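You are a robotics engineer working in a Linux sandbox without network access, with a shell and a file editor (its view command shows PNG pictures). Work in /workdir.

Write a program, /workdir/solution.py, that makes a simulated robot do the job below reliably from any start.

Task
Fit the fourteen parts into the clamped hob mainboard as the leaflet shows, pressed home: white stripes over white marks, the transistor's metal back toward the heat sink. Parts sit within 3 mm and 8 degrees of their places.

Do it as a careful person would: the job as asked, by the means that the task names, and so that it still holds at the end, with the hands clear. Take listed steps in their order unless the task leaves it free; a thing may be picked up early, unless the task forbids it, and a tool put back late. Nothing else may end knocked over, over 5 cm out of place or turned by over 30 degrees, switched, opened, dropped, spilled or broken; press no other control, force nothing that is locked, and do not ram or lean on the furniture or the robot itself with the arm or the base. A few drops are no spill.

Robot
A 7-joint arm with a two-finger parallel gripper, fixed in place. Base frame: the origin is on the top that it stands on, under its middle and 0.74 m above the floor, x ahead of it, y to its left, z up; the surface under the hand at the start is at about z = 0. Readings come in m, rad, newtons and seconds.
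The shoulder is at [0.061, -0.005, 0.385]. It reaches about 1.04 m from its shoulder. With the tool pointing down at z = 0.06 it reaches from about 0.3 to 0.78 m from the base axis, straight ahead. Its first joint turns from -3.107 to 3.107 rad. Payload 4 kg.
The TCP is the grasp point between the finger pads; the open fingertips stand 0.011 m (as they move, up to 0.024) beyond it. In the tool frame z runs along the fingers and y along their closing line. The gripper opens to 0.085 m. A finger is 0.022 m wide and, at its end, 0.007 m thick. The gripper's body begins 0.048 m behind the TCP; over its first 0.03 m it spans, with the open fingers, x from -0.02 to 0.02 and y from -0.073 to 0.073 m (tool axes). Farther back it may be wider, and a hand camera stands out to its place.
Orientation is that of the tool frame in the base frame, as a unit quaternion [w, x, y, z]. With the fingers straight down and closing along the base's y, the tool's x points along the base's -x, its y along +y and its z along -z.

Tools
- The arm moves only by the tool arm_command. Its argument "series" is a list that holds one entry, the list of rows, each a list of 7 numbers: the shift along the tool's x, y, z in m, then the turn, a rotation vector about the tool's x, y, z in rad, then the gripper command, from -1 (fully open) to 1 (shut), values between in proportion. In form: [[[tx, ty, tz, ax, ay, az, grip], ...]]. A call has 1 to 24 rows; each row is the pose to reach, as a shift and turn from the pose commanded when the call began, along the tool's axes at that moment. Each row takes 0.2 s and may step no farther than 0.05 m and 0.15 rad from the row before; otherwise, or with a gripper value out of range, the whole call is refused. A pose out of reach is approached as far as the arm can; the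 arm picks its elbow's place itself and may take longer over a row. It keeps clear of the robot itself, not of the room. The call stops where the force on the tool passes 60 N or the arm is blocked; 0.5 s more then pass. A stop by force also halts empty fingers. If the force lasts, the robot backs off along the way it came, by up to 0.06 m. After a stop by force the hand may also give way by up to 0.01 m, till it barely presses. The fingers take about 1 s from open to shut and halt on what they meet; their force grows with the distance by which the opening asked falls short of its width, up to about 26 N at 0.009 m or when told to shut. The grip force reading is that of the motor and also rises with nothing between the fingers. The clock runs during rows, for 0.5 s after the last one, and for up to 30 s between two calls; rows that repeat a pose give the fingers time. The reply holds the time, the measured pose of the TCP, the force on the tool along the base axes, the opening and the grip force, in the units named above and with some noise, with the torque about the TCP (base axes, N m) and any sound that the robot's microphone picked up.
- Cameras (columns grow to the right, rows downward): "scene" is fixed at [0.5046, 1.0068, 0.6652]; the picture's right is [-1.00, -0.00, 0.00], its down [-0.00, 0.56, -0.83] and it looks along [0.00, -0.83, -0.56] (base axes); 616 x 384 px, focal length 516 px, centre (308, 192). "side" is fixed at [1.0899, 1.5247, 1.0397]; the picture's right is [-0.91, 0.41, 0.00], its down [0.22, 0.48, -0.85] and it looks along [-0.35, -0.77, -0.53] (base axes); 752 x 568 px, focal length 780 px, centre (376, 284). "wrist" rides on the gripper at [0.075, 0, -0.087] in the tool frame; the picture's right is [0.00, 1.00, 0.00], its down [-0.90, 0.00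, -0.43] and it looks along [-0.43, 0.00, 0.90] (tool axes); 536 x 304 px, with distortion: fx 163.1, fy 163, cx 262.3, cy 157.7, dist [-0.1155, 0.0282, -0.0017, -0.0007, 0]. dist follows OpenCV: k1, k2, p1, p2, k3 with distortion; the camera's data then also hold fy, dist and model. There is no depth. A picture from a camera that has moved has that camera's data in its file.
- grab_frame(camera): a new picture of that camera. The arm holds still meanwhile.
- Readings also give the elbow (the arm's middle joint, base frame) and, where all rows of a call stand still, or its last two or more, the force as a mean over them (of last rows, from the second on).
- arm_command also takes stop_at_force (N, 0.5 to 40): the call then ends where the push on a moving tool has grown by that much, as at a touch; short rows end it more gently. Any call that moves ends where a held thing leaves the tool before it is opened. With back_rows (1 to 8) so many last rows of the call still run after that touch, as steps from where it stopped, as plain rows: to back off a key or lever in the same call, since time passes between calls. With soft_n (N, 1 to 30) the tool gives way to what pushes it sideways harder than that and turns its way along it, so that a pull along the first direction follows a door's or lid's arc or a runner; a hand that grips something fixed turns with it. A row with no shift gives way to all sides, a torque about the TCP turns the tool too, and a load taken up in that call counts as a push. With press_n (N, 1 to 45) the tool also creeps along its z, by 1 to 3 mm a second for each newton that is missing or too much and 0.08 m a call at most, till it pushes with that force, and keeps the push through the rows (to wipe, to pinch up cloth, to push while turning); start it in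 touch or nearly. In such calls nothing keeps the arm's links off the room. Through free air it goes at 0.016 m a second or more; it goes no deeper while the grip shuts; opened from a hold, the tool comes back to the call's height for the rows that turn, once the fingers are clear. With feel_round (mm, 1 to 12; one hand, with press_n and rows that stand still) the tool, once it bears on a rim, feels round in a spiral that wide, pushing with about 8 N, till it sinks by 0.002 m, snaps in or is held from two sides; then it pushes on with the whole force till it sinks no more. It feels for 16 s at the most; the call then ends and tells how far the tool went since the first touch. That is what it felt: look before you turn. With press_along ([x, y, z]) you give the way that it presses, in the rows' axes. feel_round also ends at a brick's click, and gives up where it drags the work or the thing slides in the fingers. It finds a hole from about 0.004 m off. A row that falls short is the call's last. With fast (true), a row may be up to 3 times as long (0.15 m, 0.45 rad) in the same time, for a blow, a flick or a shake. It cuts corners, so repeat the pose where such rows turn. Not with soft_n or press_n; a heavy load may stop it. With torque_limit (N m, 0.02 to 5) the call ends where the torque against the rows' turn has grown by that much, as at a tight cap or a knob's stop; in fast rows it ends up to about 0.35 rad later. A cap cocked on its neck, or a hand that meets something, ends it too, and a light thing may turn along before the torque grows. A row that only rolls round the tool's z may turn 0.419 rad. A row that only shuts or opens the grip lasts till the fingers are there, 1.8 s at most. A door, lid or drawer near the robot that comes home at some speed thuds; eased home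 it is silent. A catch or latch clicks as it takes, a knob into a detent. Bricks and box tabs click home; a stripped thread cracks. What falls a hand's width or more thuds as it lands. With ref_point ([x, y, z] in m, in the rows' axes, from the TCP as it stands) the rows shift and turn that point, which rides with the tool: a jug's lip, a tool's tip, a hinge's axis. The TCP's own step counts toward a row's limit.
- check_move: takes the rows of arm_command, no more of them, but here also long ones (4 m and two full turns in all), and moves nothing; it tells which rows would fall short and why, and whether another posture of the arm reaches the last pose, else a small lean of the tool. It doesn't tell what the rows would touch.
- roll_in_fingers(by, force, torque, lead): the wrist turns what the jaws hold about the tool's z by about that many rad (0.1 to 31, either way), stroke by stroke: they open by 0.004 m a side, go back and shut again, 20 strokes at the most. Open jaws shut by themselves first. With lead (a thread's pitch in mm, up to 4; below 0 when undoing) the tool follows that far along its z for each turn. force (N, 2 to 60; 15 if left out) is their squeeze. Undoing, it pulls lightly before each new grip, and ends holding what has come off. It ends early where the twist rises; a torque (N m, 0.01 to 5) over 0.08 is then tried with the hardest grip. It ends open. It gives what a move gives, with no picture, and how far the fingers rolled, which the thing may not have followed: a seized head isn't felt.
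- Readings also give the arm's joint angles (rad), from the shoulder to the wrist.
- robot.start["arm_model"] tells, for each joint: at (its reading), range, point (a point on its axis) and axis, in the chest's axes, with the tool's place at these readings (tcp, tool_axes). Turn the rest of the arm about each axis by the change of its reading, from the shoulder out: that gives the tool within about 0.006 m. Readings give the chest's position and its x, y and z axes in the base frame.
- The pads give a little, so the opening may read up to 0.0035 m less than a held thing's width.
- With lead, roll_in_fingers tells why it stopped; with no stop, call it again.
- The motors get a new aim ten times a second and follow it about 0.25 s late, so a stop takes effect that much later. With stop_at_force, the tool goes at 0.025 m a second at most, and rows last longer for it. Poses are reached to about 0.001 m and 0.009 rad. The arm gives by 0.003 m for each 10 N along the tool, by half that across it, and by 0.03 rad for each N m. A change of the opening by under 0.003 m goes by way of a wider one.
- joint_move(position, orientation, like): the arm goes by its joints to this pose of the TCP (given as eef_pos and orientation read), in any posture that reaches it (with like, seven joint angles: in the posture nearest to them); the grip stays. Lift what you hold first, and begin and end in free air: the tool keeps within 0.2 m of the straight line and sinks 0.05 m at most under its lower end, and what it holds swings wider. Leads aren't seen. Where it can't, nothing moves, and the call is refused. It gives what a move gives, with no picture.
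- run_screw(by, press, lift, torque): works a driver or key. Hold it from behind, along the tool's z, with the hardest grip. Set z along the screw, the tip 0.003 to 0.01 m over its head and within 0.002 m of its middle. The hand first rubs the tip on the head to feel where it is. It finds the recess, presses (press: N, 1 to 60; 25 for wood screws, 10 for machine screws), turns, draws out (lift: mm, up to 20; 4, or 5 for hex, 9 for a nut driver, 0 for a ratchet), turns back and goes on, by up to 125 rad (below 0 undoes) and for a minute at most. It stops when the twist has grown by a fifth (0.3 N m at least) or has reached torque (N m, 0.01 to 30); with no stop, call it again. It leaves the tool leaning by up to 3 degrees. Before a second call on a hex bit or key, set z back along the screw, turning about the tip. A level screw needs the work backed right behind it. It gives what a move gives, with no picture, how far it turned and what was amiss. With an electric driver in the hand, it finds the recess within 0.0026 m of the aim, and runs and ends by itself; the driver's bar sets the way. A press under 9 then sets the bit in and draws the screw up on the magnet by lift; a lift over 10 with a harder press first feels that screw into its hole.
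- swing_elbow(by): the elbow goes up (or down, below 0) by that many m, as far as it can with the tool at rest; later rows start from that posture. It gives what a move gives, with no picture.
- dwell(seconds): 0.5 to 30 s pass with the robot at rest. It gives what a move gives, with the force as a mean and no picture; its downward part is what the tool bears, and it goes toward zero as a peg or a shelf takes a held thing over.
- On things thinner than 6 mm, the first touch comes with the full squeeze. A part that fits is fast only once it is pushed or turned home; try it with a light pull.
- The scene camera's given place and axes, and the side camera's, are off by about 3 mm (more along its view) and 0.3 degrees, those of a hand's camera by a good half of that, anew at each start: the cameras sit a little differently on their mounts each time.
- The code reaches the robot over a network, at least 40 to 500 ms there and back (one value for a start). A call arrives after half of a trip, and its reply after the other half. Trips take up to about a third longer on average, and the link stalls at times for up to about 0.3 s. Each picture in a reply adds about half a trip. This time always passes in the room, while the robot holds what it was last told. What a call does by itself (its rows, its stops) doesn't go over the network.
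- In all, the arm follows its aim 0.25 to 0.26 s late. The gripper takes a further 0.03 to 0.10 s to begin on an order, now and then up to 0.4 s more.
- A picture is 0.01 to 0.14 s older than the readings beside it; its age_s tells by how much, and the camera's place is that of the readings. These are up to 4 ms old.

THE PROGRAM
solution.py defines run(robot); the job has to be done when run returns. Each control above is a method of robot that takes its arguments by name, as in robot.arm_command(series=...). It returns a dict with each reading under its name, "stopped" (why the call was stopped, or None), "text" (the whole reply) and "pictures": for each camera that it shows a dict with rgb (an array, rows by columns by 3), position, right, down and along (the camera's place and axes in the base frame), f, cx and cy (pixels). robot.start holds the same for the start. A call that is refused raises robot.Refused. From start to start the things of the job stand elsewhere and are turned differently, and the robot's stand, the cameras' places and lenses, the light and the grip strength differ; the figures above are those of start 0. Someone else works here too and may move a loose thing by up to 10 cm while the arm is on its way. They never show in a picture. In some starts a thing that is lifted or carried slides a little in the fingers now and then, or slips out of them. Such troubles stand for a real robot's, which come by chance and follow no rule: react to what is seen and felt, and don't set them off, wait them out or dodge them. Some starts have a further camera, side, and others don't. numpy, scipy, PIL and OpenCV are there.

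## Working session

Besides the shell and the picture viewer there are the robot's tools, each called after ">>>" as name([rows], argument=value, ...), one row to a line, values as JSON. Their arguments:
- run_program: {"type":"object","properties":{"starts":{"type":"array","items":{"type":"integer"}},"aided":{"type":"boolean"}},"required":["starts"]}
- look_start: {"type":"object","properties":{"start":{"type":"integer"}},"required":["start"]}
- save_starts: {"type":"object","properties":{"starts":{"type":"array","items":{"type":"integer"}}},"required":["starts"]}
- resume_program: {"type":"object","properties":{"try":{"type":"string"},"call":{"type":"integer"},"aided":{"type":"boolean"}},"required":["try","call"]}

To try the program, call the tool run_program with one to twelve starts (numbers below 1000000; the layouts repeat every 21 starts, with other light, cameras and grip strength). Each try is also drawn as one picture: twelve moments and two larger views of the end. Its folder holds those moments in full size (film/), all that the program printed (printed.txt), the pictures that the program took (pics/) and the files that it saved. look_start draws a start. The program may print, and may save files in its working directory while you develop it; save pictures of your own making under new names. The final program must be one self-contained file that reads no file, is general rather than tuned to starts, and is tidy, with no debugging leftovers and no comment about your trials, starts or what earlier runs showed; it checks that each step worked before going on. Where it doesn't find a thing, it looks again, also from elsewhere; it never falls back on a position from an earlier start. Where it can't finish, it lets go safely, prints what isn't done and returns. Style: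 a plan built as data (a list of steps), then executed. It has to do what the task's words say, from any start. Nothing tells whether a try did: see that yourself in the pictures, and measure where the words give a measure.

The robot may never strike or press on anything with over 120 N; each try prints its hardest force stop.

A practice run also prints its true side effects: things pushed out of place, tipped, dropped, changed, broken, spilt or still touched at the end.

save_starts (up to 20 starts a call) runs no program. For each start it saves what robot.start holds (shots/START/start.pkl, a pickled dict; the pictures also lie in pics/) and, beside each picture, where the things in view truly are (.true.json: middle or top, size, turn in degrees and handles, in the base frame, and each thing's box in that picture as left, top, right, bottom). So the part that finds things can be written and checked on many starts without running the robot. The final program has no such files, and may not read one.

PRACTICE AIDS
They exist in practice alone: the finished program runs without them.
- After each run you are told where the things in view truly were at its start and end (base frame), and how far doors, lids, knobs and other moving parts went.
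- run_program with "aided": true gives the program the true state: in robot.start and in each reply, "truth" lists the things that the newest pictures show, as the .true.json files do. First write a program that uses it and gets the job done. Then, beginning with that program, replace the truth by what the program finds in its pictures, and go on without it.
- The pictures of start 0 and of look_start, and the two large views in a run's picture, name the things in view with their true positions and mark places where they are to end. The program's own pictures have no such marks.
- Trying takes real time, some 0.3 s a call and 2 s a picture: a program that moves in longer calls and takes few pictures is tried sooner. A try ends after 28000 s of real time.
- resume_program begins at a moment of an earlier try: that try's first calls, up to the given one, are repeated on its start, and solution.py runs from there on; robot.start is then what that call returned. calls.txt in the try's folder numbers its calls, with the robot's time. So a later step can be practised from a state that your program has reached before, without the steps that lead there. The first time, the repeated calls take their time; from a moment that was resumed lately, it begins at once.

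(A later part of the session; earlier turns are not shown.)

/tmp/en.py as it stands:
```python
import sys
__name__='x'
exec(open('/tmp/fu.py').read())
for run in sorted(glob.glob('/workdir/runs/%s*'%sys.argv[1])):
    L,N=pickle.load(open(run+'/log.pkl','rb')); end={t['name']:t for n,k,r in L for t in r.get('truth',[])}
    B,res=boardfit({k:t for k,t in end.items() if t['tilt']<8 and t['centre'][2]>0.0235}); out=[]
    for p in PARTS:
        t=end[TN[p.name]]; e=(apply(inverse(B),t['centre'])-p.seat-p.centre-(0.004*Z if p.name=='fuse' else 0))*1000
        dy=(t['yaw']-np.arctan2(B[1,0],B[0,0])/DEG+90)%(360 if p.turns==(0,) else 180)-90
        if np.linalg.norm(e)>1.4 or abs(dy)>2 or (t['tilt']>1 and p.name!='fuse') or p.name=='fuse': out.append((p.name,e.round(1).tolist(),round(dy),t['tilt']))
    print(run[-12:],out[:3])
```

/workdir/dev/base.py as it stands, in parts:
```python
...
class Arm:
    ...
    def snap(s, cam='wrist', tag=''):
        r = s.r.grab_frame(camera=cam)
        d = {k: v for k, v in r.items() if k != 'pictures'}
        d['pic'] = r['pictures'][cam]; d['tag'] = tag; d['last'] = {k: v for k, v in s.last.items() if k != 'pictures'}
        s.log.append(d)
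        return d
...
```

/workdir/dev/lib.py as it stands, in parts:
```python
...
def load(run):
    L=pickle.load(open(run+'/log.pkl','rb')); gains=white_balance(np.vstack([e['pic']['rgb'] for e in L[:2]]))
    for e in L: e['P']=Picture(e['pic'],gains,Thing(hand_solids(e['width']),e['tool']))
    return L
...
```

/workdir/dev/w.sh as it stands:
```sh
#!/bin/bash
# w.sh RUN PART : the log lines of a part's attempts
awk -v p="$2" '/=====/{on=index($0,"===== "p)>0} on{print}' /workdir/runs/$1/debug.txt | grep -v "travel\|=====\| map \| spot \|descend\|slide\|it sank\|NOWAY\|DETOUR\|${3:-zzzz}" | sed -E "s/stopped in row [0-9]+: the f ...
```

```bash
cd /workdir && cat /tmp/r.py; python3 /tmp/r.py 025_start109 729 745 "purple can"; for p in 021 022 023 024 025; do python3 /tmp/en.py $p; done
```

```text
import pickle,sys
import numpy as np
np.set_printoptions(precision=4,suppress=True,linewidth=200)
LOG,NOTES=pickle.load(open(f'/workdir/runs/{sys.argv[1]}/log.pkl','rb'))
for i in range(int(sys.argv[2]),int(sys.argv[3])+1):
    n,k,r=LOG[i]
    t=[x for x in r.get('truth',[]) if sys.argv[4] in x['name']]
    o={a:b for a,b in k.items() if a not in('series','press_along')}
    print(i,n,len(k['series'][0]) if 'series' in k else '',np.array(k['series'][0][-1])*[1000,1000,1000,1,1,1,1] if 'series' in k else '',o,np.array(r.get('eef_pos',[0]))*1000,r.get('force'),r.get('mean force'),r.get('width'),r.get('heard'),str(r.get('stopped'))[:50],[(x['centre'],x['tilt'],x['yaw']) for x in t])
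729 arm_command 9 [19.3755 17.9482 64.0102  0.1652 -0.0613 -0.0516  1.    ] {} [ 167.7 -258.1   86.1] [0.6, 0.6, 0.2] [-0.04, 0.09, -0.47] 0.0121 None None [([0.168, -0.239, 0.063], 1, -179.0)]
730 grab_frame   {'camera': 'wrist'} [0] None None None None None [([0.168, -0.239, 0.063], 1, -179.0)]
731 arm_command 2 [ 0.8611  0.8021 -0.8582  0.      0.      0.      1.    ] {'stop_at_force': 3} [ 166.7 -259.8   87.2] [0.9, 0.2, 0.0] None 0.0121 None None [([0.166, -0.241, 0.064], 1, -179.0)]
732 arm_command 8 [18.6291 -0.2346 19.371   0.      0.      0.      1.    ] {'stop_at_force': 3} [ 167.1 -258.6   60. ] [-0.3, -1.2, 0.4] None 0.0121 None None [([0.167, -0.239, 0.036], 1, -179.0)]
733 arm_command 15 [ 7.0591 -0.      7.083   0.      0.      0.      1.    ] {'stop_at_force': 2.5} [ 165.7 -259.8   56.7] [0.3, 0.1, 0.5] None 0.0121 None stopped in row 7: the force on the tool changed by [([0.166, -0.241, 0.033], 2, -179.0)]
734 arm_command 3 [0.5203 0.0002 0.5249 0.     0.     0.     1.    ] {} [ 165.7 -259.8   56.6] [0.1, 0.5, 2.8] [-0.01, -0.18, 2.63] 0.0121 None None [([0.166, -0.241, 0.033], 2, -179.0)]
735 arm_command 7 [0. 0. 0. 0. 0. 0. 1.] {'press_n': 9} [ 166.  -259.9   51.7] [0.3, 0.4, 5.8] [-0.36, 0.45, 5.74] 0.0121 snap None [([0.166, -0.24, 0.028], 2, -179.0)]
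736 arm_command 3 [-0.8624  0.0019 -0.8623  0.      0.      0.      1.    ] {} [ 166.  -259.8   51.8] [-0.4, 1.1, 0.2] [-0.06, 0.38, 0.81] 0.0121 None None [([0.166, -0.24, 0.028], 2, -179.0)]
737 arm_command 3 [ 0.4417 -0.001   0.4416  0.      0.      0.      1.    ] {} [ 166.  -259.8   51.8] [-0.6, 0.6, 1.4] [0.12, 0.75, 0.69] 0.0121 None None [([0.166, -0.24, 0.028], 2, -179.0)]
738 arm_command 3 [ 0.473 -0.001  0.473  0.     0.     0.     1.   ] {} [ 165.9 -259.9   51.7] [1.9, 0.0, 3.6] [1.98, 0.81, 2.69] 0.0121 None None [([0.166, -0.24, 0.028], 2, -179.0)]
739 arm_command 1 [0.     0.     0.     0.     0.     0.     0.5976] {} [ 164.7 -260.2   50.3] [0.2, 0.1, 0.4] [0.0, 0.12, 0.48] 0.0169 None None [([0.166, -0.24, 0.028], 2, 180.0)]
740 arm_command 5 [-26.2645   0.0583 -26.261    0.       0.       0.       0.5976] {} [ 166.1 -261.4   87.9] [0.4, 0.2, -0.1] None 0.0169 None None [([0.166, -0.24, 0.028], 2, 180.0)]
741 arm_command 17 [ 26.3044 303.1984  36.4293   0.0102   0.7854   0.0203   0.5294] {} [-138.4 -259.6   41.3] [-0.8, -0.5, -0.4] [-0.08, -0.08, 0.02] 0.0198 None None [([0.166, -0.24, 0.028], 2, 180.0)]
742 arm_command 1 [0.     0.     0.     0.     0.     0.     0.5294] {} [-138.5 -259.8   41.5] [0.5, 0.8, -0.1] [0.33, -0.33, 0.13] 0.0198 None None [([0.166, -0.24, 0.028], 2, 180.0)]
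743 grab_frame   {'camera': 'wrist'} [0] None None None None None [([0.166, -0.24, 0.028], 2, 180.0)]
744 arm_command 22 [ 84.2241 -56.2624 -27.3061   0.4316  -0.3719   1.6903   0.5294] {} [ -81.1 -343.9   70.8] [-0.4, 0.4, 0.5] None 0.0198 None None [([0.166, -0.24, 0.028], 2, 180.0)]
745 arm_command 8 [ 1.7993 -8.9622 27.4017  0.1276 -0.0882  0.2023  0.5294] {} [ -71.9 -353.8   47.3] [-0.2, 0.2, 0.2] [-0.04, -0.25, -0.22] 0.0198 None None [([0.166, -0.24, 0.028], 2, 180.0)]
s/021_start1 [('transformer', [0.9, 0.0, 0.5], 0, 4), ('fuse', [67.9, 50.0, -4.2], 70, 0), ('blue can', [-73.0, -32.1, 54.4], 73, 54)]
/021_start10 [('transistor', [0.3, -0.2, 1.5], 0, 1), ('fuse', [13.0, 59.1, -4.2], 24, 99)]
/021_start11 [('fuse', [31.0, 16.9, -4.2], 0, 1)]
/021_start13 [('rectifier', [-174.9, -108.1, -18.0], 180, 45), ('fuse', [-0.9, 0.1, -0.2], 0, 28)]
/021_start15 [('transistor', [-0.0, -0.1, 0.5], 180, 1), ('fuse', [1.0, -0.1, -0.2], 0, 1)]
/021_start16 [('ring choke', [-0.5, -0.4, 0.0], 0, 2), ('fuse', [-0.4, -0.1, -0.2], 0, 90), ('buzzer', [-48.4, -256.5, -16.0], 51, 90)]
/021_start17 [('transistor', [-0.1, -0.1, 1.5], 0, 1), ('ring choke', [-22.0, -39.9, -7.0], 16, 90), ('grey capacitor', [-389.1, 43.1, -18.0], -90, 60)]
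s/021_start3 [('transistor', [0.2, -0.1, 0.5], 0, 2), ('fuse', [45.5, 9.8, -4.2], 0, 90)]
s/021_start4 [('transformer', [-0.0, 0.0, 1.5], 0, 0), ('fuse', [0.0, -0.1, -0.2], 0, 30), ('buzzer', [0.0, 0.0, 1.0], 0, 2)]
s/021_start5 [('transistor', [-0.2, -0.1, 1.5], 0, 1), ('rectifier', [-127.1, -191.9, -25.0], 195, 90), ('relay', [0.2, 0.0, 1.0], 0, 2)]
s/021_start7 [('rectifier', [-248.0, -192.0, -25.0], 180, 90), ('control card', [53.0, 20.4, 6.0], 1, 8), ('fuse', [-3.0, 0.0, 4.9], 0, 56)]
s/021_start9 [('fuse', [-0.6, -6.9, -4.2], -79, 55)]
/022_start43 [('rectifier', [-0.0, 0.8, -0.0], 0, 3), ('fuse', [-0.9, -0.2, -0.2], 0, 1)]
/022_start44 [('fuse', [0.0, -0.1, -0.2], 0, 131), ('buzzer', [0.0, 0.0, 1.0], 0, 2)]
/022_start45 [('transistor', [0.3, -0.1, 0.5], 0, 2), ('relay', [0.6, -0.1, 1.0], 0, 3), ('fuse', [-1.1, -0.2, -0.2], 0, 1)]
/022_start47 [('transformer', [0.2, 0.1, 1.5], 0, 0), ('yellow capacitor', [-0.1, 0.1, -0.0], 0, 2), ('fuse', [-1.6, -0.1, -0.2], 0, 1)]
/022_start48 [('fuse', [-1.0, -0.1, -0.2], 0, 2)]
/022_start50 [('ring choke', [-0.4, -0.2, 0.0], 0, 2), ('fuse', [-2.6, -0.3, -0.2], 0, 2), ('blue can', [-0.3, -0.3, 0.4], 0, 2)]
/022_start53 [('fuse', [-1.9, -0.1, -0.2], 0, 0), ('blue can', [-0.8, -0.0, 0.4], 0, 4)]
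/022_start54 [('black capacitor', [0.8, 0.1, 1.0], 0, 2), ('fuse', [-0.1, -0.2, -0.2], 0, 1)]
/022_start55 [('fuse', [-0.7, -0.1, -0.2], 0, 2)]
/022_start56 [('relay', [-0.1, -0.0, 1.0], 0, 2), ('yellow capacitor', [-0.1, -0.1, 1.0], 0, 2), ('fuse', [-1.1, -0.1, -0.2], 0, 2)]
/022_start60 [('transformer', [-0.1, -0.0, 1.5], 0, 0), ('relay', [0.9, -0.0, 1.0], 0, 4), ('fuse', [-2.1, -0.0, -0.2], 0, 1)]
/022_start61 [('transformer', [0.1, 0.0, 0.5], 0, 2), ('fuse', [-0.9, -0.1, -0.2], 0, 1), ('blue can', [-0.8, -0.0, 0.4], 0, 3)]
/023_start63 [('fuse', [0.1, -0.3, -0.2], 0, 0), ('purple can', [-0.2, -0.2, 1.5], 0, 1)]
/023_start66 [('fuse', [0.1, -0.1, -0.2], 0, 3)]
/023_start67 [('black capacitor', [0.1, 0.0, 1.0], 0, 2), ('control card', [-0.9, 0.3, 1.0], 0, 2), ('fuse', [0.1, -0.1, -0.2], 0, 0)]
/023_start68 [('transformer', [0.1, -0.2, 1.5], 0, 0), ('fuse', [0.3, -0.6, -0.2], 0, 1)]
/023_start72 [('relay', [0.0, 0.2, -0.0], 0, 2), ('yellow capacitor', [-0.2, 0.1, 1.0], 0, 2), ('fuse', [-3.1, -0.0, -0.2], 0, 0)]
/023_start73 [('transistor', [0.2, -0.2, 1.5], 0, 0), ('transformer', [0.8, -0.3, 0.5], 0, 2), ('fuse', [-1.1, -0.2, -0.2], 0, 2)]
/023_start74 [('rectifier', [-0.0, -0.1, 1.0], 0, 2), ('transformer', [-0.0, 0.0, 1.5], 0, 0), ('yellow capacitor', [-1.0, -0.1, 1.0], 0, 2)]
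/023_start78 [('fuse', [0.0, -0.1, -0.2], 0, 2)]
/023_start79 [('transformer', [0.2, -0.2, 1.5], 0, 0), ('fuse', [-0.3, -0.2, -0.2], 0, 2)]
/023_start80 [('fuse', [1.0, -0.1, -0.2], 0, 2)]
/023_start83 [('ring choke', [-0.4, -0.1, 1.0], 0, 2), ('fuse', [-1.7, 0.2, -0.2], 0, 1), ('blue can', [-0.1, -0.3, 1.4], 0, 1)]
024_start100 [('yellow capacitor', [-0.4, -0.0, 1.0], 0, 2), ('fuse', [-0.4, -0.1, -0.2], 0, 1)]
024_start102 [('fuse', [-1.1, -0.0, -0.2], 0, 2), ('blue can', [0.9, 0.9, 0.4], 0, 3)]
024_start103 [('transistor', [0.0, -0.0, 1.5], 0, 1), ('transformer', [-1.0, -0.1, 0.5], 0, 4), ('grey capacitor', [0.0, -0.0, 1.0], 0, 2)]
/024_start85 [('ring choke', [-0.0, -0.0, 1.0], 0, 2), ('yellow capacitor', [0.0, -0.1, 1.0], 0, 2), ('fuse', [-1.0, -0.1, -0.2], 0, 2)]
/024_start86 [('relay', [185.1, -28.9, -1.0], 70, 90), ('yellow capacitor', [-377.0, 19.7, -21.0], -89, 90), ('fuse', [114.9, 137.0, -24.1], 19, 120)]
/024_start90 [('heat sink', [-0.1, 0.8, 1.0], 0, 2), ('fuse', [1.0, -0.2, -0.2], 0, 1), ('blue can', [1.0, -0.1, 0.4], 0, 5)]
/024_start91 [('transistor', [-0.0, -0.1, 1.5], 0, 1), ('fuse', [0.0, -0.1, -0.2], 0, 11)]
/024_start92 [('ring choke', [-1.0, 0.4, 1.0], 0, 2), ('fuse', [-1.0, -0.5, -0.2], 0, 1)]
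/024_start94 [('fuse', [-1.2, -0.0, -0.2], 0, 1), ('blue can', [-0.3, -0.1, 1.4], 0, 1)]
/024_start96 [('grey capacitor', [-0.0, -0.0, 1.0], 0, 2), ('fuse', [0.0, -0.1, -0.2], 0, 1)]
/024_start97 [('transistor', [-0.2, -0.4, 1.5], 0, 1), ('relay', [0.6, 0.0, 1.0], 0, 3), ('fuse', [0.4, 0.2, -0.2], 0, 1)]
/024_start98 [('fuse', [0.0, -0.1, -0.2], 0, 2)]
025_start103 [('transformer', [-0.0, 0.0, 0.5], 0, 2), ('fuse', [-1.0, -0.1, -0.2], 0, 1)]
025_start105 [('fuse', [0.2, -0.3, -0.2], 0, 1)]
025_start108 [('fuse', [0.3, -0.3, -0.2], 0, 4)]
025_start109 [('transformer', [-0.0, 0.0, 1.5], 0, 0), ('fuse', [-1.0, -0.1, -0.2], 0, 30), ('purple can', [2.1, -0.0, 0.4], 0, 8)]
025_start114 [('fuse', [-0.4, 0.5, -0.2], 0, 0), ('purple can', [-0.7, 0.4, 1.5], 0, 2)]
025_start116 [('rectifier', [-0.1, -0.1, -0.0], 0, 2), ('fuse', [-0.0, -0.1, -0.2], 0, 31)]
025_start120 [('fuse', [0.0, -0.1, -0.2], 0, 3), ('purple can', [0.1, -0.0, 0.4], 0, 2)]
025_start122 [('fuse', [1.1, -0.1, -0.2], 0, 1), ('blue can', [-0.8, -0.0, 0.4], 0, 5)]
/025_start85 [('fuse', [-0.1, -0.0, -0.2], 0, 2)]
/025_start86 [('fuse', [0.0, -0.1, -0.2], 0, 112)]
```

```bash
cd /workdir && cat src/h_plan.py
```

```text
# ---------------------------------------------------------------- planning a part's next move

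PLAY = 4 * MM
TIGHT_PLAY = 2 * MM
GRAZE = 0.9 * MM * Z  # the fingers may come this much nearer to what is under them
OVER_CLIPS = 10.2 * MM
SHIFTING_TILTS = (0, 15, -15, 30, -30, 42, -42, -50, -58)
GREATEST_LEAN = 59 * DEG
STAGING_TIERS = (  # the hand's sideways rolls, the fingers' play, their clearance and the least spread of their contact
    ((0,), PLAY, 1.5 * MM, 1.5 * MM), ((0,), TIGHT_PLAY, 0.7 * MM, 0.8 * MM),
    ((8, -8, 15, -15, 22, -22), 2 * PLAY, 1.5 * MM, 1.2 * MM), ((0,), MM, -0.7 * MM, 0.6 * MM))
BARE_TABLE = Obstacles([])
FOAM_EDGE = Obstacles([(frame(at=0.1 * Y), (0.1, 0.1, FOAM_TOP))])


@dataclass
class Move:
    """A grip, the room that the fingers get on each side before they shut, and the part's pose then and at the end."""
    score: float
    grip: Grip
    play: float
    source: np.ndarray
    goal: np.ndarray


@dataclass
class Rest:
    """A way for a part to rest: its pose at a site, what stands round it there, and the moves that lead on, or even fit it."""
    pose: np.ndarray
    around: Obstacles
    exits: list
    fits: bool
    worth: float


class Planner:
    def __init__(self, scene, kinematics, part):
        self.scene, self.kinematics, self.part, self.rests = scene, kinematics, part, {}
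        self.obstacles = scene.obstacles([part], 2.5 * MM * bool(part.fumbles))

    def ease(self, pose, axes):
        """How well the arm reaches the part at this pose with these tool axes, and the place above it."""
        tool = pose @ frame(axes, self.part.middle - 0.015 * axes[:, 2])
        return min(self.kinematics.ease(tool), self.kinematics.ease(shifted(tool, 0.06 * Z)))

    def reaches(self, tool):
        return all(self.kinematics.postures(shifted(tool, height * Z)) for height in (0, 0.05))

    def doubt(self, axes):
        """A grip like one that has failed is tried last."""
        return 2.5 * sum(np.trace(axes.T @ other) > 2.85 for other in self.part.failed)

    def fittings(self, pose, around, reachable=True):
        """Moves from this pose straight to the seat, the best first."""
        part, options, moves = self.part, [], []
        for axes, _ in tool_axes(part, pose, (0,) if part.shape == 'rod' else (0, 15, -15, 30, -30, 45, -50, -56, -61, -65)):
            upright = 1 if part.shape == 'rod' else -axes[2, 2]
            for seat in self.scene.seats(part) if upright > np.cos(46 * DEG) and abs(axes[2, 1]) < 0.5 or part.shape == 'rod' else ():
                if part.shape == 'rod':
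                    seat = shifted(seat, Z * OVER_CLIPS) @ turned(frame(), X * np.arctan2(pose[2, 1], pose[2, 2]), part.middle)
                ease = min(self.ease(seat, axes), self.ease(pose, axes) if reachable else 1)
                if ease > 0.05:
                    options.append((3 * ease + 7 * upright - self.doubt(axes), axes, seat))
        for score, axes, seat in sorted(options, key=lambda option: -option[0]):
            if len(moves) < 6:
                grip = best_grip(part, axes, [(shifted(pose, GRAZE), around, PLAY, 1.5 * MM), (seat, self.obstacles, TIGHT_PLAY, 0.6 * MM)], 1.1 * MM)
                if grip and self.reaches(seat @ grip.hand) and (not reachable or self.reaches(pose @ grip.hand)):
                    moves.append(Move(score + grip.hold - 2 * (grip.width > 0.06), grip, PLAY, pose, seat))
        return sorted(moves, key=lambda move: -move.score)

    def slants(self):
        """The part's directions that may point up when it is leant on a foam block's edge."""
        part = self.part
        angle = (58 if part.thin else 42) * DEG
        return [np.array([0, side * np.cos(angle), np.sin(angle)]) for side in (1, -1)
                if part.shape in ('box', 'ring') and not part.stands and part.size[2] * np.sin(angle) > FOAM_TOP + 2 * MM]

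    def ways_to_rest(self, axis, on_side):
        """The part's directions that may point up when fingers closing along this axis set it down."""
        part, up = self.part, self.part.pose[2, :3]
        if part.shape == 'rod':
            return [unit(up * (0, 1, 1))]
        if part.shape == 'can':
            sides = tube_skin(1, [0], 8) if abs(axis[2]) > 0.5 else [np.cross(Z, axis), np.cross(axis, Z)]
        else:
            sides = [Y, -Y] + [X, -X] * int(part.shape == 'box' and (abs(up[0]) > 0.6 or part.size[1] > 0.01)) + self.slants()
        ends = [-Z] * int(part.shape == 'can' or not self.topples(up) and (up[2] < -0.6 or abs(up[0]) > 0.6)) + [Z] * int(part.stands and up[2] > 0.6)
        tipped = [unit(up * (1, 0, 1) + 0.6 * side * Y) for side in (1, -1) if self.topples(up)]
        return [way for way in [*sides, *self.overturned(up), *ends * (not on_side)] if abs(way @ axis) < 0.1] + tipped

    def overturned(self, up):
        """The up direction with which a thin part that lies like this falls from its pins onto its other side."""
        return [unit(Z - 0.3 * np.sign(up[1]) * Y)] * int(self.part.thin and abs(up[1]) > 0.6)

    def overturnings(self, pose, around):
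        """Moves that turn a thin part over from this pose."""
        grips = [best_grip(self.part, axes, [(shifted(pose, GRAZE), around, PLAY, 1.5 * MM)], 1.1 * MM)
                 for axes, _ in tool_axes(self.part, pose, SHIFTING_TILTS) for up in self.overturned(pose[2, :3])
                 if -axes[:, 2] @ up > np.cos(GREATEST_LEAN)]
        return sorted((Move(grip.hold, grip, PLAY, pose, None) for grip in grips if grip), key=lambda move: -move.score)

    def topples(self, up):
        """Tells whether the part, with this direction up, stands on a narrow side and falls flat once it is tipped."""
        part = self.part
        return part.shape in ('box', 'ring') and abs(up[1]) < 0.6 and up[2] < 0.25 and part.size[1] < 0.5 * np.abs(up * (1, 0, 1)) @ part.size

    def laid(self, up, propped):
        """The part's pose with this direction up, on the bare table or propped on an edge that runs along x."""
        part, R = self.part, swing(up, Z)
        pose = resting(part, (turn(np.pi * (propped and R[1, 2] < 0) * Z) @ R)[None], np.zeros(3), 0)[0]
        points = apply(pose, part.fine[0])
        return shifted(pose, -Y * points[points[:, 2] < FOAM_TOP, 1].max()) if propped else pose

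    def rest(self, up):
        """What comes of setting the part down with this direction up; a propped part settles at half a right angle."""
        part, key, propped = self.part, tuple(up.round(1)), 0.3 < up[2] < 0.9
        if key not in self.rests:
            pose, around = self.laid(up, propped), FOAM_EDGE if propped else BARE_TABLE
            falls = abs(up[1]) > 0.25 and (self.topples(up) or up[2] > 0.9)
            settled = self.laid(unit(np.sign(up)), True) if propped else pose
            slants = [slant for slant in self.slants() if (abs(up[1]) > 0.9 or falls) and slant[1] * up[1] > 0]
            if exits := [] if falls else self.fittings(settled, around, False):
                worth = 0.5 * exits[0].score - 1.8 * propped - abs(up[0]) * (part.shape == 'box')
            elif part.shape == 'can':
                worth = -1.5 if up[2] < -0.9 or up @ part.pose[2, :3] < 0.9 else -4
            elif slants and self.rest(slants[0]).fits:
                worth = -1.5
            else:
                worth = -2.5 if self.overturnings(settled, around) else -4
            fits, exits = bool(exits), exits or self.overturnings(settled, around) * (worth == -2.5)
            self.rests[key] = Rest(pose, around, exits, fits, worth - 2 * sum(up @ other > 0.95 for other in part.rested))
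        return self.rests[key]

    def edges(self):
        """Free sites along the foam blocks' edges, with y pointing into the block."""
        scene, sites = self.scene, []
        for foam, quarter, along in itertools.product(scene.foams, range(4), (0, 0.025, -0.025, 0.045, -0.045)):
            out = FOAM_SIZE[1 - quarter % 2] / 2
            site = foam.pose @ frame(turn(quarter * 90 * DEG * Z)) @ frame(at=(along, -out, -FOAM_TOP))
            room = scene.obstacles([self.part, foam]).distances(apply(site, [(0, -0.012, 0.01), (0, 0.012, 0.025)])).min()
            if room > self.part.radius + 0.012 and scene.on_table(site[:3, 3], 0.07):
                sites.append(site)
        return sites

    def spots(self):
        """Free places on the table, the best first."""
        points = Sheet(self.scene.floor(), (0.96, 0.66), 0.03).points.reshape(-1, 3)
        room = self.obstacles.distances(points + 0.01 * Z).min(0) - self.part.radius
        reach = np.linalg.norm(points[:, :2] - self.kinematics.shoulder[:2], axis=1)
        cost = (np.linalg.norm(points - self.scene.seats(self.part)[0][:3, 3], axis=1) + 0.3 * np.linalg.norm(points - self.part.pose[:3, 3], axis=1)
                - 6 * np.minimum(room, 0.05) + 2 * np.maximum(np.abs(reach - 0.5) - 0.1, 0))
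        order = np.argsort(cost)
        return points[order][(self.scene.on_table(points, 0.1) & (room > 0.015))[order]][:40]

    def setting_down(self, grip, rest):
        """The best free place for this way of resting, from which one of its exits can be taken."""
        def room(pose, grip):
            tool = pose @ grip.hand
            tool = shifted(tool, (3 + 7 * abs(tool[2, 1])) * MM * Z)
            return self.obstacles.shortfall(tool, [min(grip.width + 0.02, STROKE)], 3 * MM, 6 * MM) <= 0

        found = []
        groups = [self.edges()] if rest.around is FOAM_EDGE else [[frame(turn(yaw * DEG * Z), spot) for yaw in range(0, 360, 30)] for spot in self.spots()]
        for number, sites in enumerate(groups):
            for pose in (site @ rest.pose for site in sites):
                ease = self.ease(pose, grip.hand[:3, :3])
                if ease > 0.15 and room(pose, grip):
                    distance, turning = gap(pose, self.part.pose)
                    onward = [move.score + 5 * after for move in rest.exits[:4]
                              if (after := self.ease(pose, move.grip.hand[:3, :3])) > 0.15 and room(pose, move.grip)]
                    if onward or not rest.exits:
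                        found.append((3 * ease + max(onward, default=0) - 0.15 * turning - distance - 0.03 * number, pose))
            if found and number >= 9:
                break
        return max(found, key=lambda item: item[0])[1] if found else None

    def shifts(self, on_side, rolls):
        """Ways to take the part up and lay it down, the best first; a hand rolled sideways tips the part as it shuts."""
        part, options = self.part, []
        for (axes, tilt), roll in itertools.product(tool_axes(part, part.pose, SHIFTING_TILTS), rolls):
            source = turned(part.pose, roll * DEG * np.cross(Z, part.pose[:3, :3] @ axes[:, 1]), apply(part.pose, part.middle))
            ease = self.ease(source, axes)
            for up in self.ways_to_rest(axes[:, 1], on_side) if ease > 0 else ():
                lean = np.arccos(np.clip(-axes[:, 2] @ up, -1, 1))
                if lean < GREATEST_LEAN:
                    rest = self.rest(up)
                    cost = (tilt * DEG) ** 2 + lean ** 2 + 0.2 * abs(roll) + 2.5 * abs(axes[2, 1]) + self.doubt(axes)
                    options.append((rest.worth + 3 * ease - cost, axes, source, rest))
        return sorted(options, key=lambda option: -option[0])

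    def staging(self, on_side=False):
        """The best move that sets the part down elsewhere, so that it can be fitted from there."""
        for worth, (rolls, play, clear, least) in itertools.product((-2, -3, -np.inf), STAGING_TIERS):
            grips, counts = [], collections.Counter()
            for score, axes, source, rest in self.shifts(on_side, rolls):
                if len(grips) < 12 and counts[id(rest)] < 5 and rest.worth > worth:
                    places = [(shifted(source, GRAZE * clear / (1.5 * MM)), self.obstacles, play, clear), (rest.pose, rest.around, PLAY, MM)]
                    grip = best_grip(self.part, axes, places, least)
                    if grip and self.reaches(source @ grip.hand):
                        grips.append((score + 0.7 * grip.hold - 2 * (grip.width > 0.06), grip, source, rest))
                        counts[id(rest)] += 1
            for score, grip, source, rest in sorted(grips, key=lambda item: -item[0]):
                goal = self.setting_down(grip, rest)
                if goal is not None:
                    return Move(score, grip, play, source, goal)
        return None

    def pushing(self):
        """A tool pose beside the part, and a shift by which the shut fingertips push it from there toward more room."""
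        part, obstacles, options = self.part, self.obstacles, []
        middle, skin, tips = apply(part.pose, part.middle), apply(part.pose, part.skin), finger_points(0)
        low, high, tips = skin[:, 2].min(), skin[:, 2].max(), tips[tips[:, 2] > fingertip(0) - 0.02]
        ring = np.vstack([tube_skin(part.radius + room, [low + 5 * MM]) for room in (0, 0.006, 0.012)]) + middle * (1, 1, 0)
        for way, reach in itertools.product(tube_skin(1, [0], 16) @ self.scene.board.pose[:3, :3].T, (0.012, 0.025, 0.04, 0.06)):
            path = np.linspace(0 * way, reach * way, 7)
            squeeze = [-obstacles.distances(skin + shift + MM * Z).min() for shift in path]
            gain = (obstacles.distances(ring + path[-1]).min(0) > 0).mean() - reach - 60 * max(max(squeeze) - max(squeeze[0], 0), 0)
            for quarter, lean, aside in lattice(range(4), (0, 16, -16, 32, -32), (0, 6, -6)):
                axes = np.stack([way, np.cross(way, Z), -Z], 1)
                R = turn(quarter * 90 * DEG * Z) @ axes @ turn(lean * DEG * Y)
                behind = ((skin - middle) @ way).min() - (tips @ R.T @ way).max() - 3 * MM
                at = middle + axes @ (behind, aside * MM - fingertip(0) * R[:, 2] @ axes[:, 1], 0)
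                cost = 0.005 * abs(lean) + 0.01 * abs(aside) + self.doubt(part.pose[:3, :3].T @ R)
                options.append((gain - cost, frame(R, (*at[:2], -(tips @ R[2]).min())), path))
        for _, tool, path in sorted(options, key=lambda option: -option[0]):
            for start in (shifted(tool, height * Z) for height in np.arange(low + 1.5 * MM, high - 2.5 * MM, 3 * MM)):
                if all(obstacles.shortfall(shifted(start, shift), [0], 0.7 * MM, 4 * MM) <= 0 for shift in path[[0, 6, 3, 1, 5]]):
                    if self.reaches(start) and self.reaches(shifted(start, path[-1])):
                        return start, path[-1] + 5 * MM * unit(path[-1])
                    break
        return None

    def pressing(self, seat, start):
        """The tool's pose with the shut fingertips on top of the part at this seat, and the point that bears on it."""
        part, options = self.part, []
        for yaw, lean in lattice((90, -90, 0, 180), (0, 8, -8, 16, -16, 26, -26)):
            axes = turn(yaw * DEG * Z) @ DOWNWARD @ turn(lean * DEG * Y)
            tip = np.array([-np.sign(axes[2, 0].round(3)) * PAD / 2 * (part.shape in ('box', 'can')), 0, fingertip(0)])
            tool = seat @ frame(axes, part.size[2] * Z - axes @ tip)
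            lack = self.obstacles.shortfall(tool, [0], 1.2 * MM, 5 * MM)
            ease = min(self.kinematics.ease(tool), self.kinematics.ease(shifted(tool, 0.04 * Z)), 0.2)
            cost = 0.004 * abs(lean) + 0.05 * (yaw in (0, 180)) + 300 * max(lack, 0) + 0.005 * gap(tool, start)[1]
            options.append((ease - cost, tool, tip))
        return max(options, key=lambda option: option[0])[1:]
```

```bash
cd /workdir && cat > /tmp/later.py <<'E'
import pickle,sys,glob
import numpy as np
for run in sorted(glob.glob('/workdir/runs/%s*'%sys.argv[1])):
    L,N=pickle.load(open(run+'/log.pkl','rb'))
    last={};snap={}
    for i,(n,k,r) in enumerate(L):
        tr=r.get('truth',[])
        if 'snap' in str(r.get('heard')) and tr:
            p=np.array(r['eef_pos'])
            c=[t for t in tr if 'tilt' in t and t['name'] not in snap and 0.022<t['centre'][2]<0.04 and t['size'][0]<0.12]
            if c:
                t=min(c,key=lambda t:np.linalg.norm(np.array(t['centre'][:2])-p[:2])); snap[t['name']]=i
        for t in tr:
            nm=t['name']
            if nm in snap and nm in last and i>snap[nm] and nm!='fuse':
                a=last[nm]
                if abs(a['tilt']-t['tilt'])>=2 or np.abs(np.array(a['centre'])-t['centre']).max()>0.0011:
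                    print(run[-12:],nm,'snap',snap[nm],'call',i,n,a['tilt'],'->',t['tilt'],a['centre'],t['centre'],r.get('eef_pos'),r.get('force'),r.get('width'))
            last[nm]=t
E
for p in 022 023 024 025; do python3 /tmp/later.py $p; done; dev/w.sh 025_start109 "blue can"
```

```text
/022_start43 rectifier module snap 178 call 179 arm_command 8 -> 3 [0.316, -0.356, 0.027] [0.316, -0.356, 0.027] [0.3155, -0.349, 0.0869] [-0.4, 0.4, 0.8] 0.0
/022_start43 black film capacitor snap 206 call 209 arm_command 3 -> 1 [0.2, -0.375, 0.032] [0.2, -0.374, 0.032] [0.1994, -0.4038, 0.051] [-0.8, 0.4, 0.6] 0.0407
/022_start44 purple can capacitor snap 631 call 632 arm_command 3 -> 0 [0.066, -0.241, 0.027] [0.066, -0.24, 0.028] [0.065, -0.2367, 0.0828] [-0.1, 0.3, -0.4] 0.0002
/022_start45 rectifier module snap 203 call 204 arm_command 3 -> 1 [0.581, 0.079, 0.027] [0.581, 0.079, 0.027] [0.5747, 0.0839, 0.0861] [-0.1, 0.1, 0.1] 0.0002
/022_start45 white relay snap 399 call 454 arm_command 1 -> 4 [0.507, 0.096, 0.026] [0.506, 0.096, 0.026] [0.5199, 0.1364, 0.0479] [0.0, 0.7, 0.2] 0.032
/022_start47 ring choke snap 417 call 420 arm_command 3 -> 0 [0.409, 0.023, 0.035] [0.41, 0.023, 0.035] [0.4231, 0.0085, 0.0538] [0.1, -0.5, -0.7] 0.0379
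/022_start48 rectifier module snap 161 call 162 arm_command 3 -> 0 [0.266, -0.356, 0.027] [0.266, -0.355, 0.027] [0.2672, -0.3481, 0.0851] [-0.2, 0.4, 0.1] 0.0001
/022_start53 power transistor snap 145 call 146 arm_command 3 -> 0 [0.356, 0.412, 0.028] [0.355, 0.412, 0.028] [0.347, 0.4116, 0.0847] [0.7, -0.1, 0.7] 0.0001
/022_start53 ring choke snap 339 call 340 arm_command 3 -> 0 [0.375, 0.306, 0.035] [0.374, 0.306, 0.035] [0.3586, 0.3056, 0.0502] [-0.8, -0.3, -0.1] 0.0376
/022_start53 blue can capacitor snap 711 call 712 arm_command 6 -> 4 [0.29, 0.295, 0.03] [0.29, 0.295, 0.03] [0.2903, 0.2984, 0.0883] [-0.1, -0.1, -0.2] 0.0
/022_start54 white relay snap 536 call 538 arm_command 3 -> 1 [0.276, -0.29, 0.025] [0.276, -0.29, 0.025] [0.2761, -0.3062, 0.0501] [0.8, 0.3, 0.0] 0.0237
/022_start55 rectifier module snap 156 call 157 arm_command 2 -> 0 [0.51, 0.008, 0.027] [0.51, 0.008, 0.027] [0.5034, 0.0131, 0.0861] [0.7, 0.7, 0.4] 0.0
/022_start55 ring choke snap 238 call 242 arm_command 3 -> 1 [0.48, -0.047, 0.035] [0.481, -0.048, 0.035] [0.463, -0.0297, 0.0491] [1.3, -0.1, -0.6] 0.0376
/022_start56 power transistor snap 122 call 123 arm_command 5 -> 1 [0.262, -0.306, 0.028] [0.262, -0.305, 0.028] [0.2613, -0.2976, 0.0873] [0.1, -0.4, -0.4] 0.0
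/022_start60 heat sink snap 66 call 147 arm_command 1 -> 3 [0.336, -0.324, 0.034] [0.336, -0.325, 0.034] [0.314, -0.3014, 0.0553] [0.4, 0.5, 0.1] 0.0302
/022_start60 heat sink snap 66 call 165 arm_command 3 -> 1 [0.336, -0.325, 0.034] [0.336, -0.324, 0.034] [0.3145, -0.3008, 0.1006] [-0.8, -0.1, 0.2] 0.035
/022_start61 blue can capacitor snap 844 call 845 arm_command 5 -> 3 [0.241, 0.345, 0.03] [0.24, 0.345, 0.03] [0.2395, 0.3435, 0.0878] [-0.3, 0.2, 0.0] 0.0
/023_start63 power transistor snap 433 call 434 arm_command 5 -> 1 [0.614, 0.111, 0.028] [0.613, 0.111, 0.028] [0.6084, 0.1155, 0.0814] [-0.5, 0.1, 1.1] 0.0
/023_start63 blue can capacitor snap 996 call 997 arm_command 3 -> 1 [0.485, 0.074, 0.03] [0.484, 0.074, 0.03] [0.483, 0.0722, 0.0831] [-0.6, 0.0, -0.9] 0.0
/023_start66 heat sink snap 143 call 312 arm_command 3 -> 1 [0.609, 0.079, 0.034] [0.608, 0.079, 0.034] [0.5756, 0.0821, 0.0949] [-0.2, 0.8, -0.5] 0.0347
/023_start66 rectifier module snap 318 call 319 arm_command 3 -> 0 [0.581, 0.078, 0.027] [0.581, 0.079, 0.027] [0.575, 0.0837, 0.0816] [1.4, 0.1, -1.3] 0.0
/023_start66 ring choke snap 428 call 431 arm_command 8 -> 0 [0.553, 0.021, 0.036] [0.552, 0.023, 0.036] [0.5407, 0.0327, 0.0498] [-0.3, -0.3, -0.5] 0.0375
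/023_start67 power transistor snap 111 call 113 arm_command 3 -> 1 [0.312, -0.304, 0.028] [0.312, -0.305, 0.028] [0.3114, -0.2978, 0.0448] [-0.6, 0.5, 1.8] 0.0208
/023_start67 control card snap 376 call 503 arm_command 1 -> 3 [0.288, -0.276, 0.032] [0.289, -0.277, 0.032] [0.264, -0.2602, 0.0503] [-1.1, 0.3, 0.6] 0.0328
/023_start67 purple can capacitor snap 694 call 697 arm_command 3 -> 1 [0.166, -0.241, 0.028] [0.166, -0.24, 0.028] [0.1662, -0.2594, 0.0464] [0.5, 0.1, -0.6] 0.0169
/023_start68 purple can capacitor snap 701 call 702 arm_command 3 -> 1 [0.323, 0.053, 0.028] [0.322, 0.054, 0.028] [0.3192, 0.0555, 0.0807] [0.1, -1.0, -0.7] 0.0
/023_start72 white relay snap 596 call 598 arm_command 2 -> 0 [0.436, 0.167, 0.025] [0.436, 0.167, 0.025] [0.4181, 0.1838, 0.0465] [0.0, 0.8, 0.4] 0.0237
/023_start72 purple can capacitor snap 881 call 882 arm_command 2 -> 0 [0.394, 0.125, 0.027] [0.393, 0.125, 0.028] [0.3939, 0.1246, 0.0798] [0.0, 0.2, 0.4] 0.0001
/023_start72 blue can capacitor snap 1096 call 1097 arm_command 6 -> 4 [0.413, 0.146, 0.03] [0.414, 0.145, 0.03] [0.4151, 0.1457, 0.0836] [0.6, 0.2, -0.3] 0.0
/023_start73 purple can capacitor snap 956 call 957 arm_command 3 -> 1 [0.464, 0.054, 0.028] [0.464, 0.054, 0.028] [0.4637, 0.0555, 0.0786] [0.0, -0.7, 0.2] 0.0
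/023_start74 heat sink snap 250 call 252 arm_command 2 -> 0 [0.374, 0.386, 0.033] [0.374, 0.386, 0.033] [0.3675, 0.386, 0.0497] [-0.9, 0.1, 0.0] 0.0851
/023_start74 buzzer snap 697 call 699 arm_command 3 -> 1 [0.29, 0.237, 0.024] [0.29, 0.237, 0.024] [0.2908, 0.254, 0.0473] [0.7, 1.2, -0.8] 0.0205
/023_start79 heat sink snap 84 call 121 arm_command 0 -> 2 [0.467, 0.15, 0.034] [0.467, 0.149, 0.034] [0.4671, 0.1854, 0.0514] [4.4, 2.5, 2.6] 0.0164
/023_start79 power transistor snap 148 call 149 arm_command 3 -> 0 [0.472, 0.181, 0.027] [0.472, 0.182, 0.028] [0.4672, 0.1847, 0.0822] [0.0, -0.5, 0.0] 0.0001
/023_start79 buzzer snap 878 call 879 arm_command 2 -> 0 [0.302, 0.104, 0.024] [0.302, 0.104, 0.024] [0.3, 0.1046, 0.0733] [-0.4, -0.6, 0.0] 0.0001
/023_start80 rectifier module snap 146 call 149 arm_command 2 -> 0 [0.116, -0.355, 0.027] [0.116, -0.355, 0.027] [0.1154, -0.3475, 0.0434] [-0.4, -0.3, 0.0] 0.0349
/023_start83 rectifier module snap 169 call 170 arm_command 3 -> 0 [0.51, 0.078, 0.027] [0.51, 0.079, 0.027] [0.5064, 0.0801, 0.084] [0.1, -0.1, 0.6] 0.0
/023_start83 ring choke snap 229 call 233 arm_command 4 -> 2 [0.482, 0.023, 0.036] [0.481, 0.023, 0.036] [0.4694, 0.0353, 0.0503] [-0.1, 0.1, -0.4] 0.0387
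/023_start83 purple can capacitor snap 696 call 697 arm_command 2 -> 0 [0.394, 0.054, 0.027] [0.393, 0.054, 0.028] [0.3933, 0.0531, 0.0804] [-0.5, 0.5, 0.0] 0.0001
024_start102 rectifier module snap 203 call 204 arm_command 2 -> 0 [0.316, -0.305, 0.027] [0.316, -0.305, 0.027] [0.3152, -0.2987, 0.0832] [0.4, -0.4, 0.4] 0.0
024_start102 white relay snap 478 call 482 arm_command 3 -> 1 [0.276, -0.241, 0.026] [0.276, -0.24, 0.026] [0.2754, -0.2579, 0.0498] [0.7, 0.7, 0.1] 0.0236
024_start102 blue can capacitor snap 775 call 777 arm_command 6 -> 3 [0.243, -0.242, 0.03] [0.243, -0.241, 0.03] [0.2436, -0.2602, 0.0508] [-1.0, 2.6, 3.8] 0.0194
024_start103 purple can capacitor snap 1332 call 1335 arm_command 3 -> 1 [0.24, 0.316, 0.029] [0.24, 0.316, 0.029] [0.2579, 0.3163, 0.0486] [0.4, 0.4, -0.1] 0.0167
024_start103 blue can capacitor snap 1392 call 1394 arm_command 5 -> 2 [0.239, 0.343, 0.03] [0.24, 0.343, 0.03] [0.2201, 0.3435, 0.0508] [-0.1, 0.2, -0.1] 0.02
/024_start85 rectifier module snap 172 call 173 arm_command 2 -> 0 [0.316, -0.356, 0.027] [0.316, -0.355, 0.027] [0.3147, -0.3479, 0.0826] [-0.5, -0.4, 0.6] 0.0
/024_start85 blue can capacitor snap 945 call 946 arm_command 3 -> 1 [0.244, -0.291, 0.03] [0.244, -0.29, 0.03] [0.2438, -0.2897, 0.0838] [0.3, 0.5, -0.2] 0.0002
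/024_start90 rectifier module snap 146 call 150 arm_command 2 -> 0 [0.266, -0.355, 0.028] [0.266, -0.355, 0.028] [0.2661, -0.3475, 0.0459] [-0.2, 0.8, 0.1] 0.035
/024_start92 white relay snap 479 call 481 arm_command 3 -> 1 [0.436, 0.096, 0.025] [0.436, 0.096, 0.025] [0.4233, 0.1096, 0.0466] [0.4, -0.3, -0.2] 0.0242
/024_start94 purple can capacitor snap 690 call 691 arm_command 3 -> 1 [0.464, 0.055, 0.028] [0.464, 0.054, 0.028] [0.4639, 0.0533, 0.0782] [1.0, -0.1, -0.3] 0.0001
/024_start97 control card snap 373 call 440 arm_command 0 -> 2 [0.505, 0.044, 0.031] [0.505, 0.044, 0.031] [0.4758, 0.0387, 0.0484] [-0.7, 1.2, 0.2] 0.0319
/024_start97 white relay snap 405 call 440 arm_command 0 -> 3 [0.436, 0.026, 0.026] [0.435, 0.025, 0.026] [0.4758, 0.0387, 0.0484] [-0.7, 1.2, 0.2] 0.0319
025_start103 rectifier module snap 281 call 282 arm_command 2 -> 0 [0.305, 0.416, 0.027] [0.305, 0.416, 0.027] [0.2966, 0.4149, 0.082] [0.3, 0.2, -0.9] 0.0
025_start105 rectifier module snap 202 call 203 arm_command 3 -> 0 [0.581, 0.078, 0.027] [0.581, 0.079, 0.027] [0.577, 0.0843, 0.081] [0.6, -0.1, 0.0] 0.0
025_start105 white relay snap 399 call 402 arm_command 3 -> 1 [0.507, 0.096, 0.025] [0.507, 0.096, 0.025] [0.4938, 0.1087, 0.0455] [-0.4, 0.6, 1.0] 0.024
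025_start105 buzzer snap 582 call 583 arm_command 2 -> 0 [0.443, 0.033, 0.024] [0.443, 0.033, 0.024] [0.4438, 0.0322, 0.0723] [0.6, -1.0, 0.0] 0.0
025_start105 purple can capacitor snap 654 call 655 arm_command 4 -> 1 [0.465, 0.054, 0.028] [0.464, 0.054, 0.028] [0.4634, 0.053, 0.0798] [-0.2, 0.4, -0.1] 0.0
025_start109 grey film capacitor snap 412 call 414 arm_command 5 -> 1 [0.21, -0.283, 0.033] [0.21, -0.282, 0.033] [0.2097, -0.3024, 0.0565] [-0.2, 0.4, 0.6] 0.0369
025_start109 purple can capacitor snap 735 call 833 arm_command 2 -> 8 [0.166, -0.24, 0.028] [0.164, -0.24, 0.028] [0.1782, -0.233, 0.0535] [1.3, -0.4, 6.1] 0.015
025_start114 rectifier module snap 173 call 174 arm_command 2 -> 0 [0.51, 0.149, 0.027] [0.51, 0.15, 0.027] [0.504, 0.1539, 0.0842] [-1.0, -1.0, 0.2] 0.0001
025_start120 purple can capacitor snap 757 call 759 arm_command 0 -> 2 [0.066, -0.29, 0.028] [0.066, -0.29, 0.028] [0.0852, -0.2889, 0.0507] [-1.1, 0.2, -0.7] 0.017
025_start122 rectifier module snap 136 call 138 arm_command 2 -> 0 [0.116, -0.355, 0.028] [0.116, -0.355, 0.028] [0.1155, -0.3481, 0.0476] [-0.2, -0.3, -0.2] 0.0349
025_start122 white relay snap 419 call 422 arm_command 3 -> 1 [0.076, -0.29, 0.025] [0.076, -0.29, 0.025] [0.0754, -0.3071, 0.0501] [0.5, 0.4, 0.1] 0.0241
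025_start122 control card snap 364 call 472 arm_command 1 -> 3 [0.138, -0.326, 0.032] [0.138, -0.327, 0.032] [0.1139, -0.3093, 0.0488] [-0.8, -0.2, -0.2] 0.032
025_start122 control card snap 364 call 473 arm_command 3 -> 1 [0.138, -0.327, 0.032] [0.138, -0.326, 0.032] [0.1139, -0.3081, 0.0846] [0.2, 0.3, 0.2] 0.032
#752 inspect 3 (0.65,0.79,0.144,False,at [367.9,52.2,7.5] up [-0.05,1,0] yaw 59,ERR [0.2,0,0.5] dyaw 0 tilt 89/90)
#752 move set_down 8.5 4.1 0.015 0.004 [[-1,-0.1,0],[0.1,-1,0]] at [255,105,7.5] up [-0.05,1,0] yaw 63
#756 hover 0.532 0.022 0.023
#761 shut 0.014 0.015 [-0.001 -0.156 -0.132] [ 0.11 -0.14 0.02]
#766 down [-1.229 2.167 0. ] [ 0.1 -0.1 0.9] touch
#779 inspect 3 (0.63,0.77,0.103,False,at [256,102.7,7.5] up [-0.07,1,0] yaw 62,ERR [1.2,-0.4,0.5] dyaw 0 tilt 89/90)
#779 move plug_in 8.5 2.3 0.015 0.004 [[-1,-0.1,0],[0,-0.6,-0.8]] at [36,-42,32.5] up [0,0,1] yaw 0
#783 hover 0.324 0.023 0.023
#788 shut 0.015 0.015 [ 0.588 -0.196 -0.015] [0.09 0.03 0.08]
#791 STOP stopped in row 2: the held thing left the tool [0.2,-0.9,-0.3]
#795 !! it slipped out of the fingers 
#816 inspect 3 (0.6,0.72,0.063,False,at [140.2,137.7,7.7] up [1,0.1,0] yaw 51,ERR [0.5,0,0.6] dyaw 184 tilt 89/90)
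#816 move plug_in 8.1 2.5 0.015 0.004 [[-0.1,1,0],[-0.6,-0.1,-0.8]] at [36,-42,32.5] up [0,0,1] yaw 0
#820 hover 0.177 0.022 0.023
#825 shut 0.015 0.015 [ 0.703 0.424 -0.024] [0.41 0.05 0.24]
#829 inhand [ 0.3 0.4 -0.2] dyaw 6 tilt 0 toolz [ 0. 0.6 -0.8] match 0.244
#832 touch [-0.6 0.5 6.2] True
#837 pressed [-10. 1.5 4.7] [-0.9 -1.2 8. ] 0.05 False
#854 pressed [-0.5 0.2 5.7] [ 1.8 -0.7 8.2] -0.11 False
#872 top touch [-2.3 0.6 5.3] True 8
#873 top press 10 [-3.1 0.2 0.2] [-0.71 -0.18 6.09] True
```

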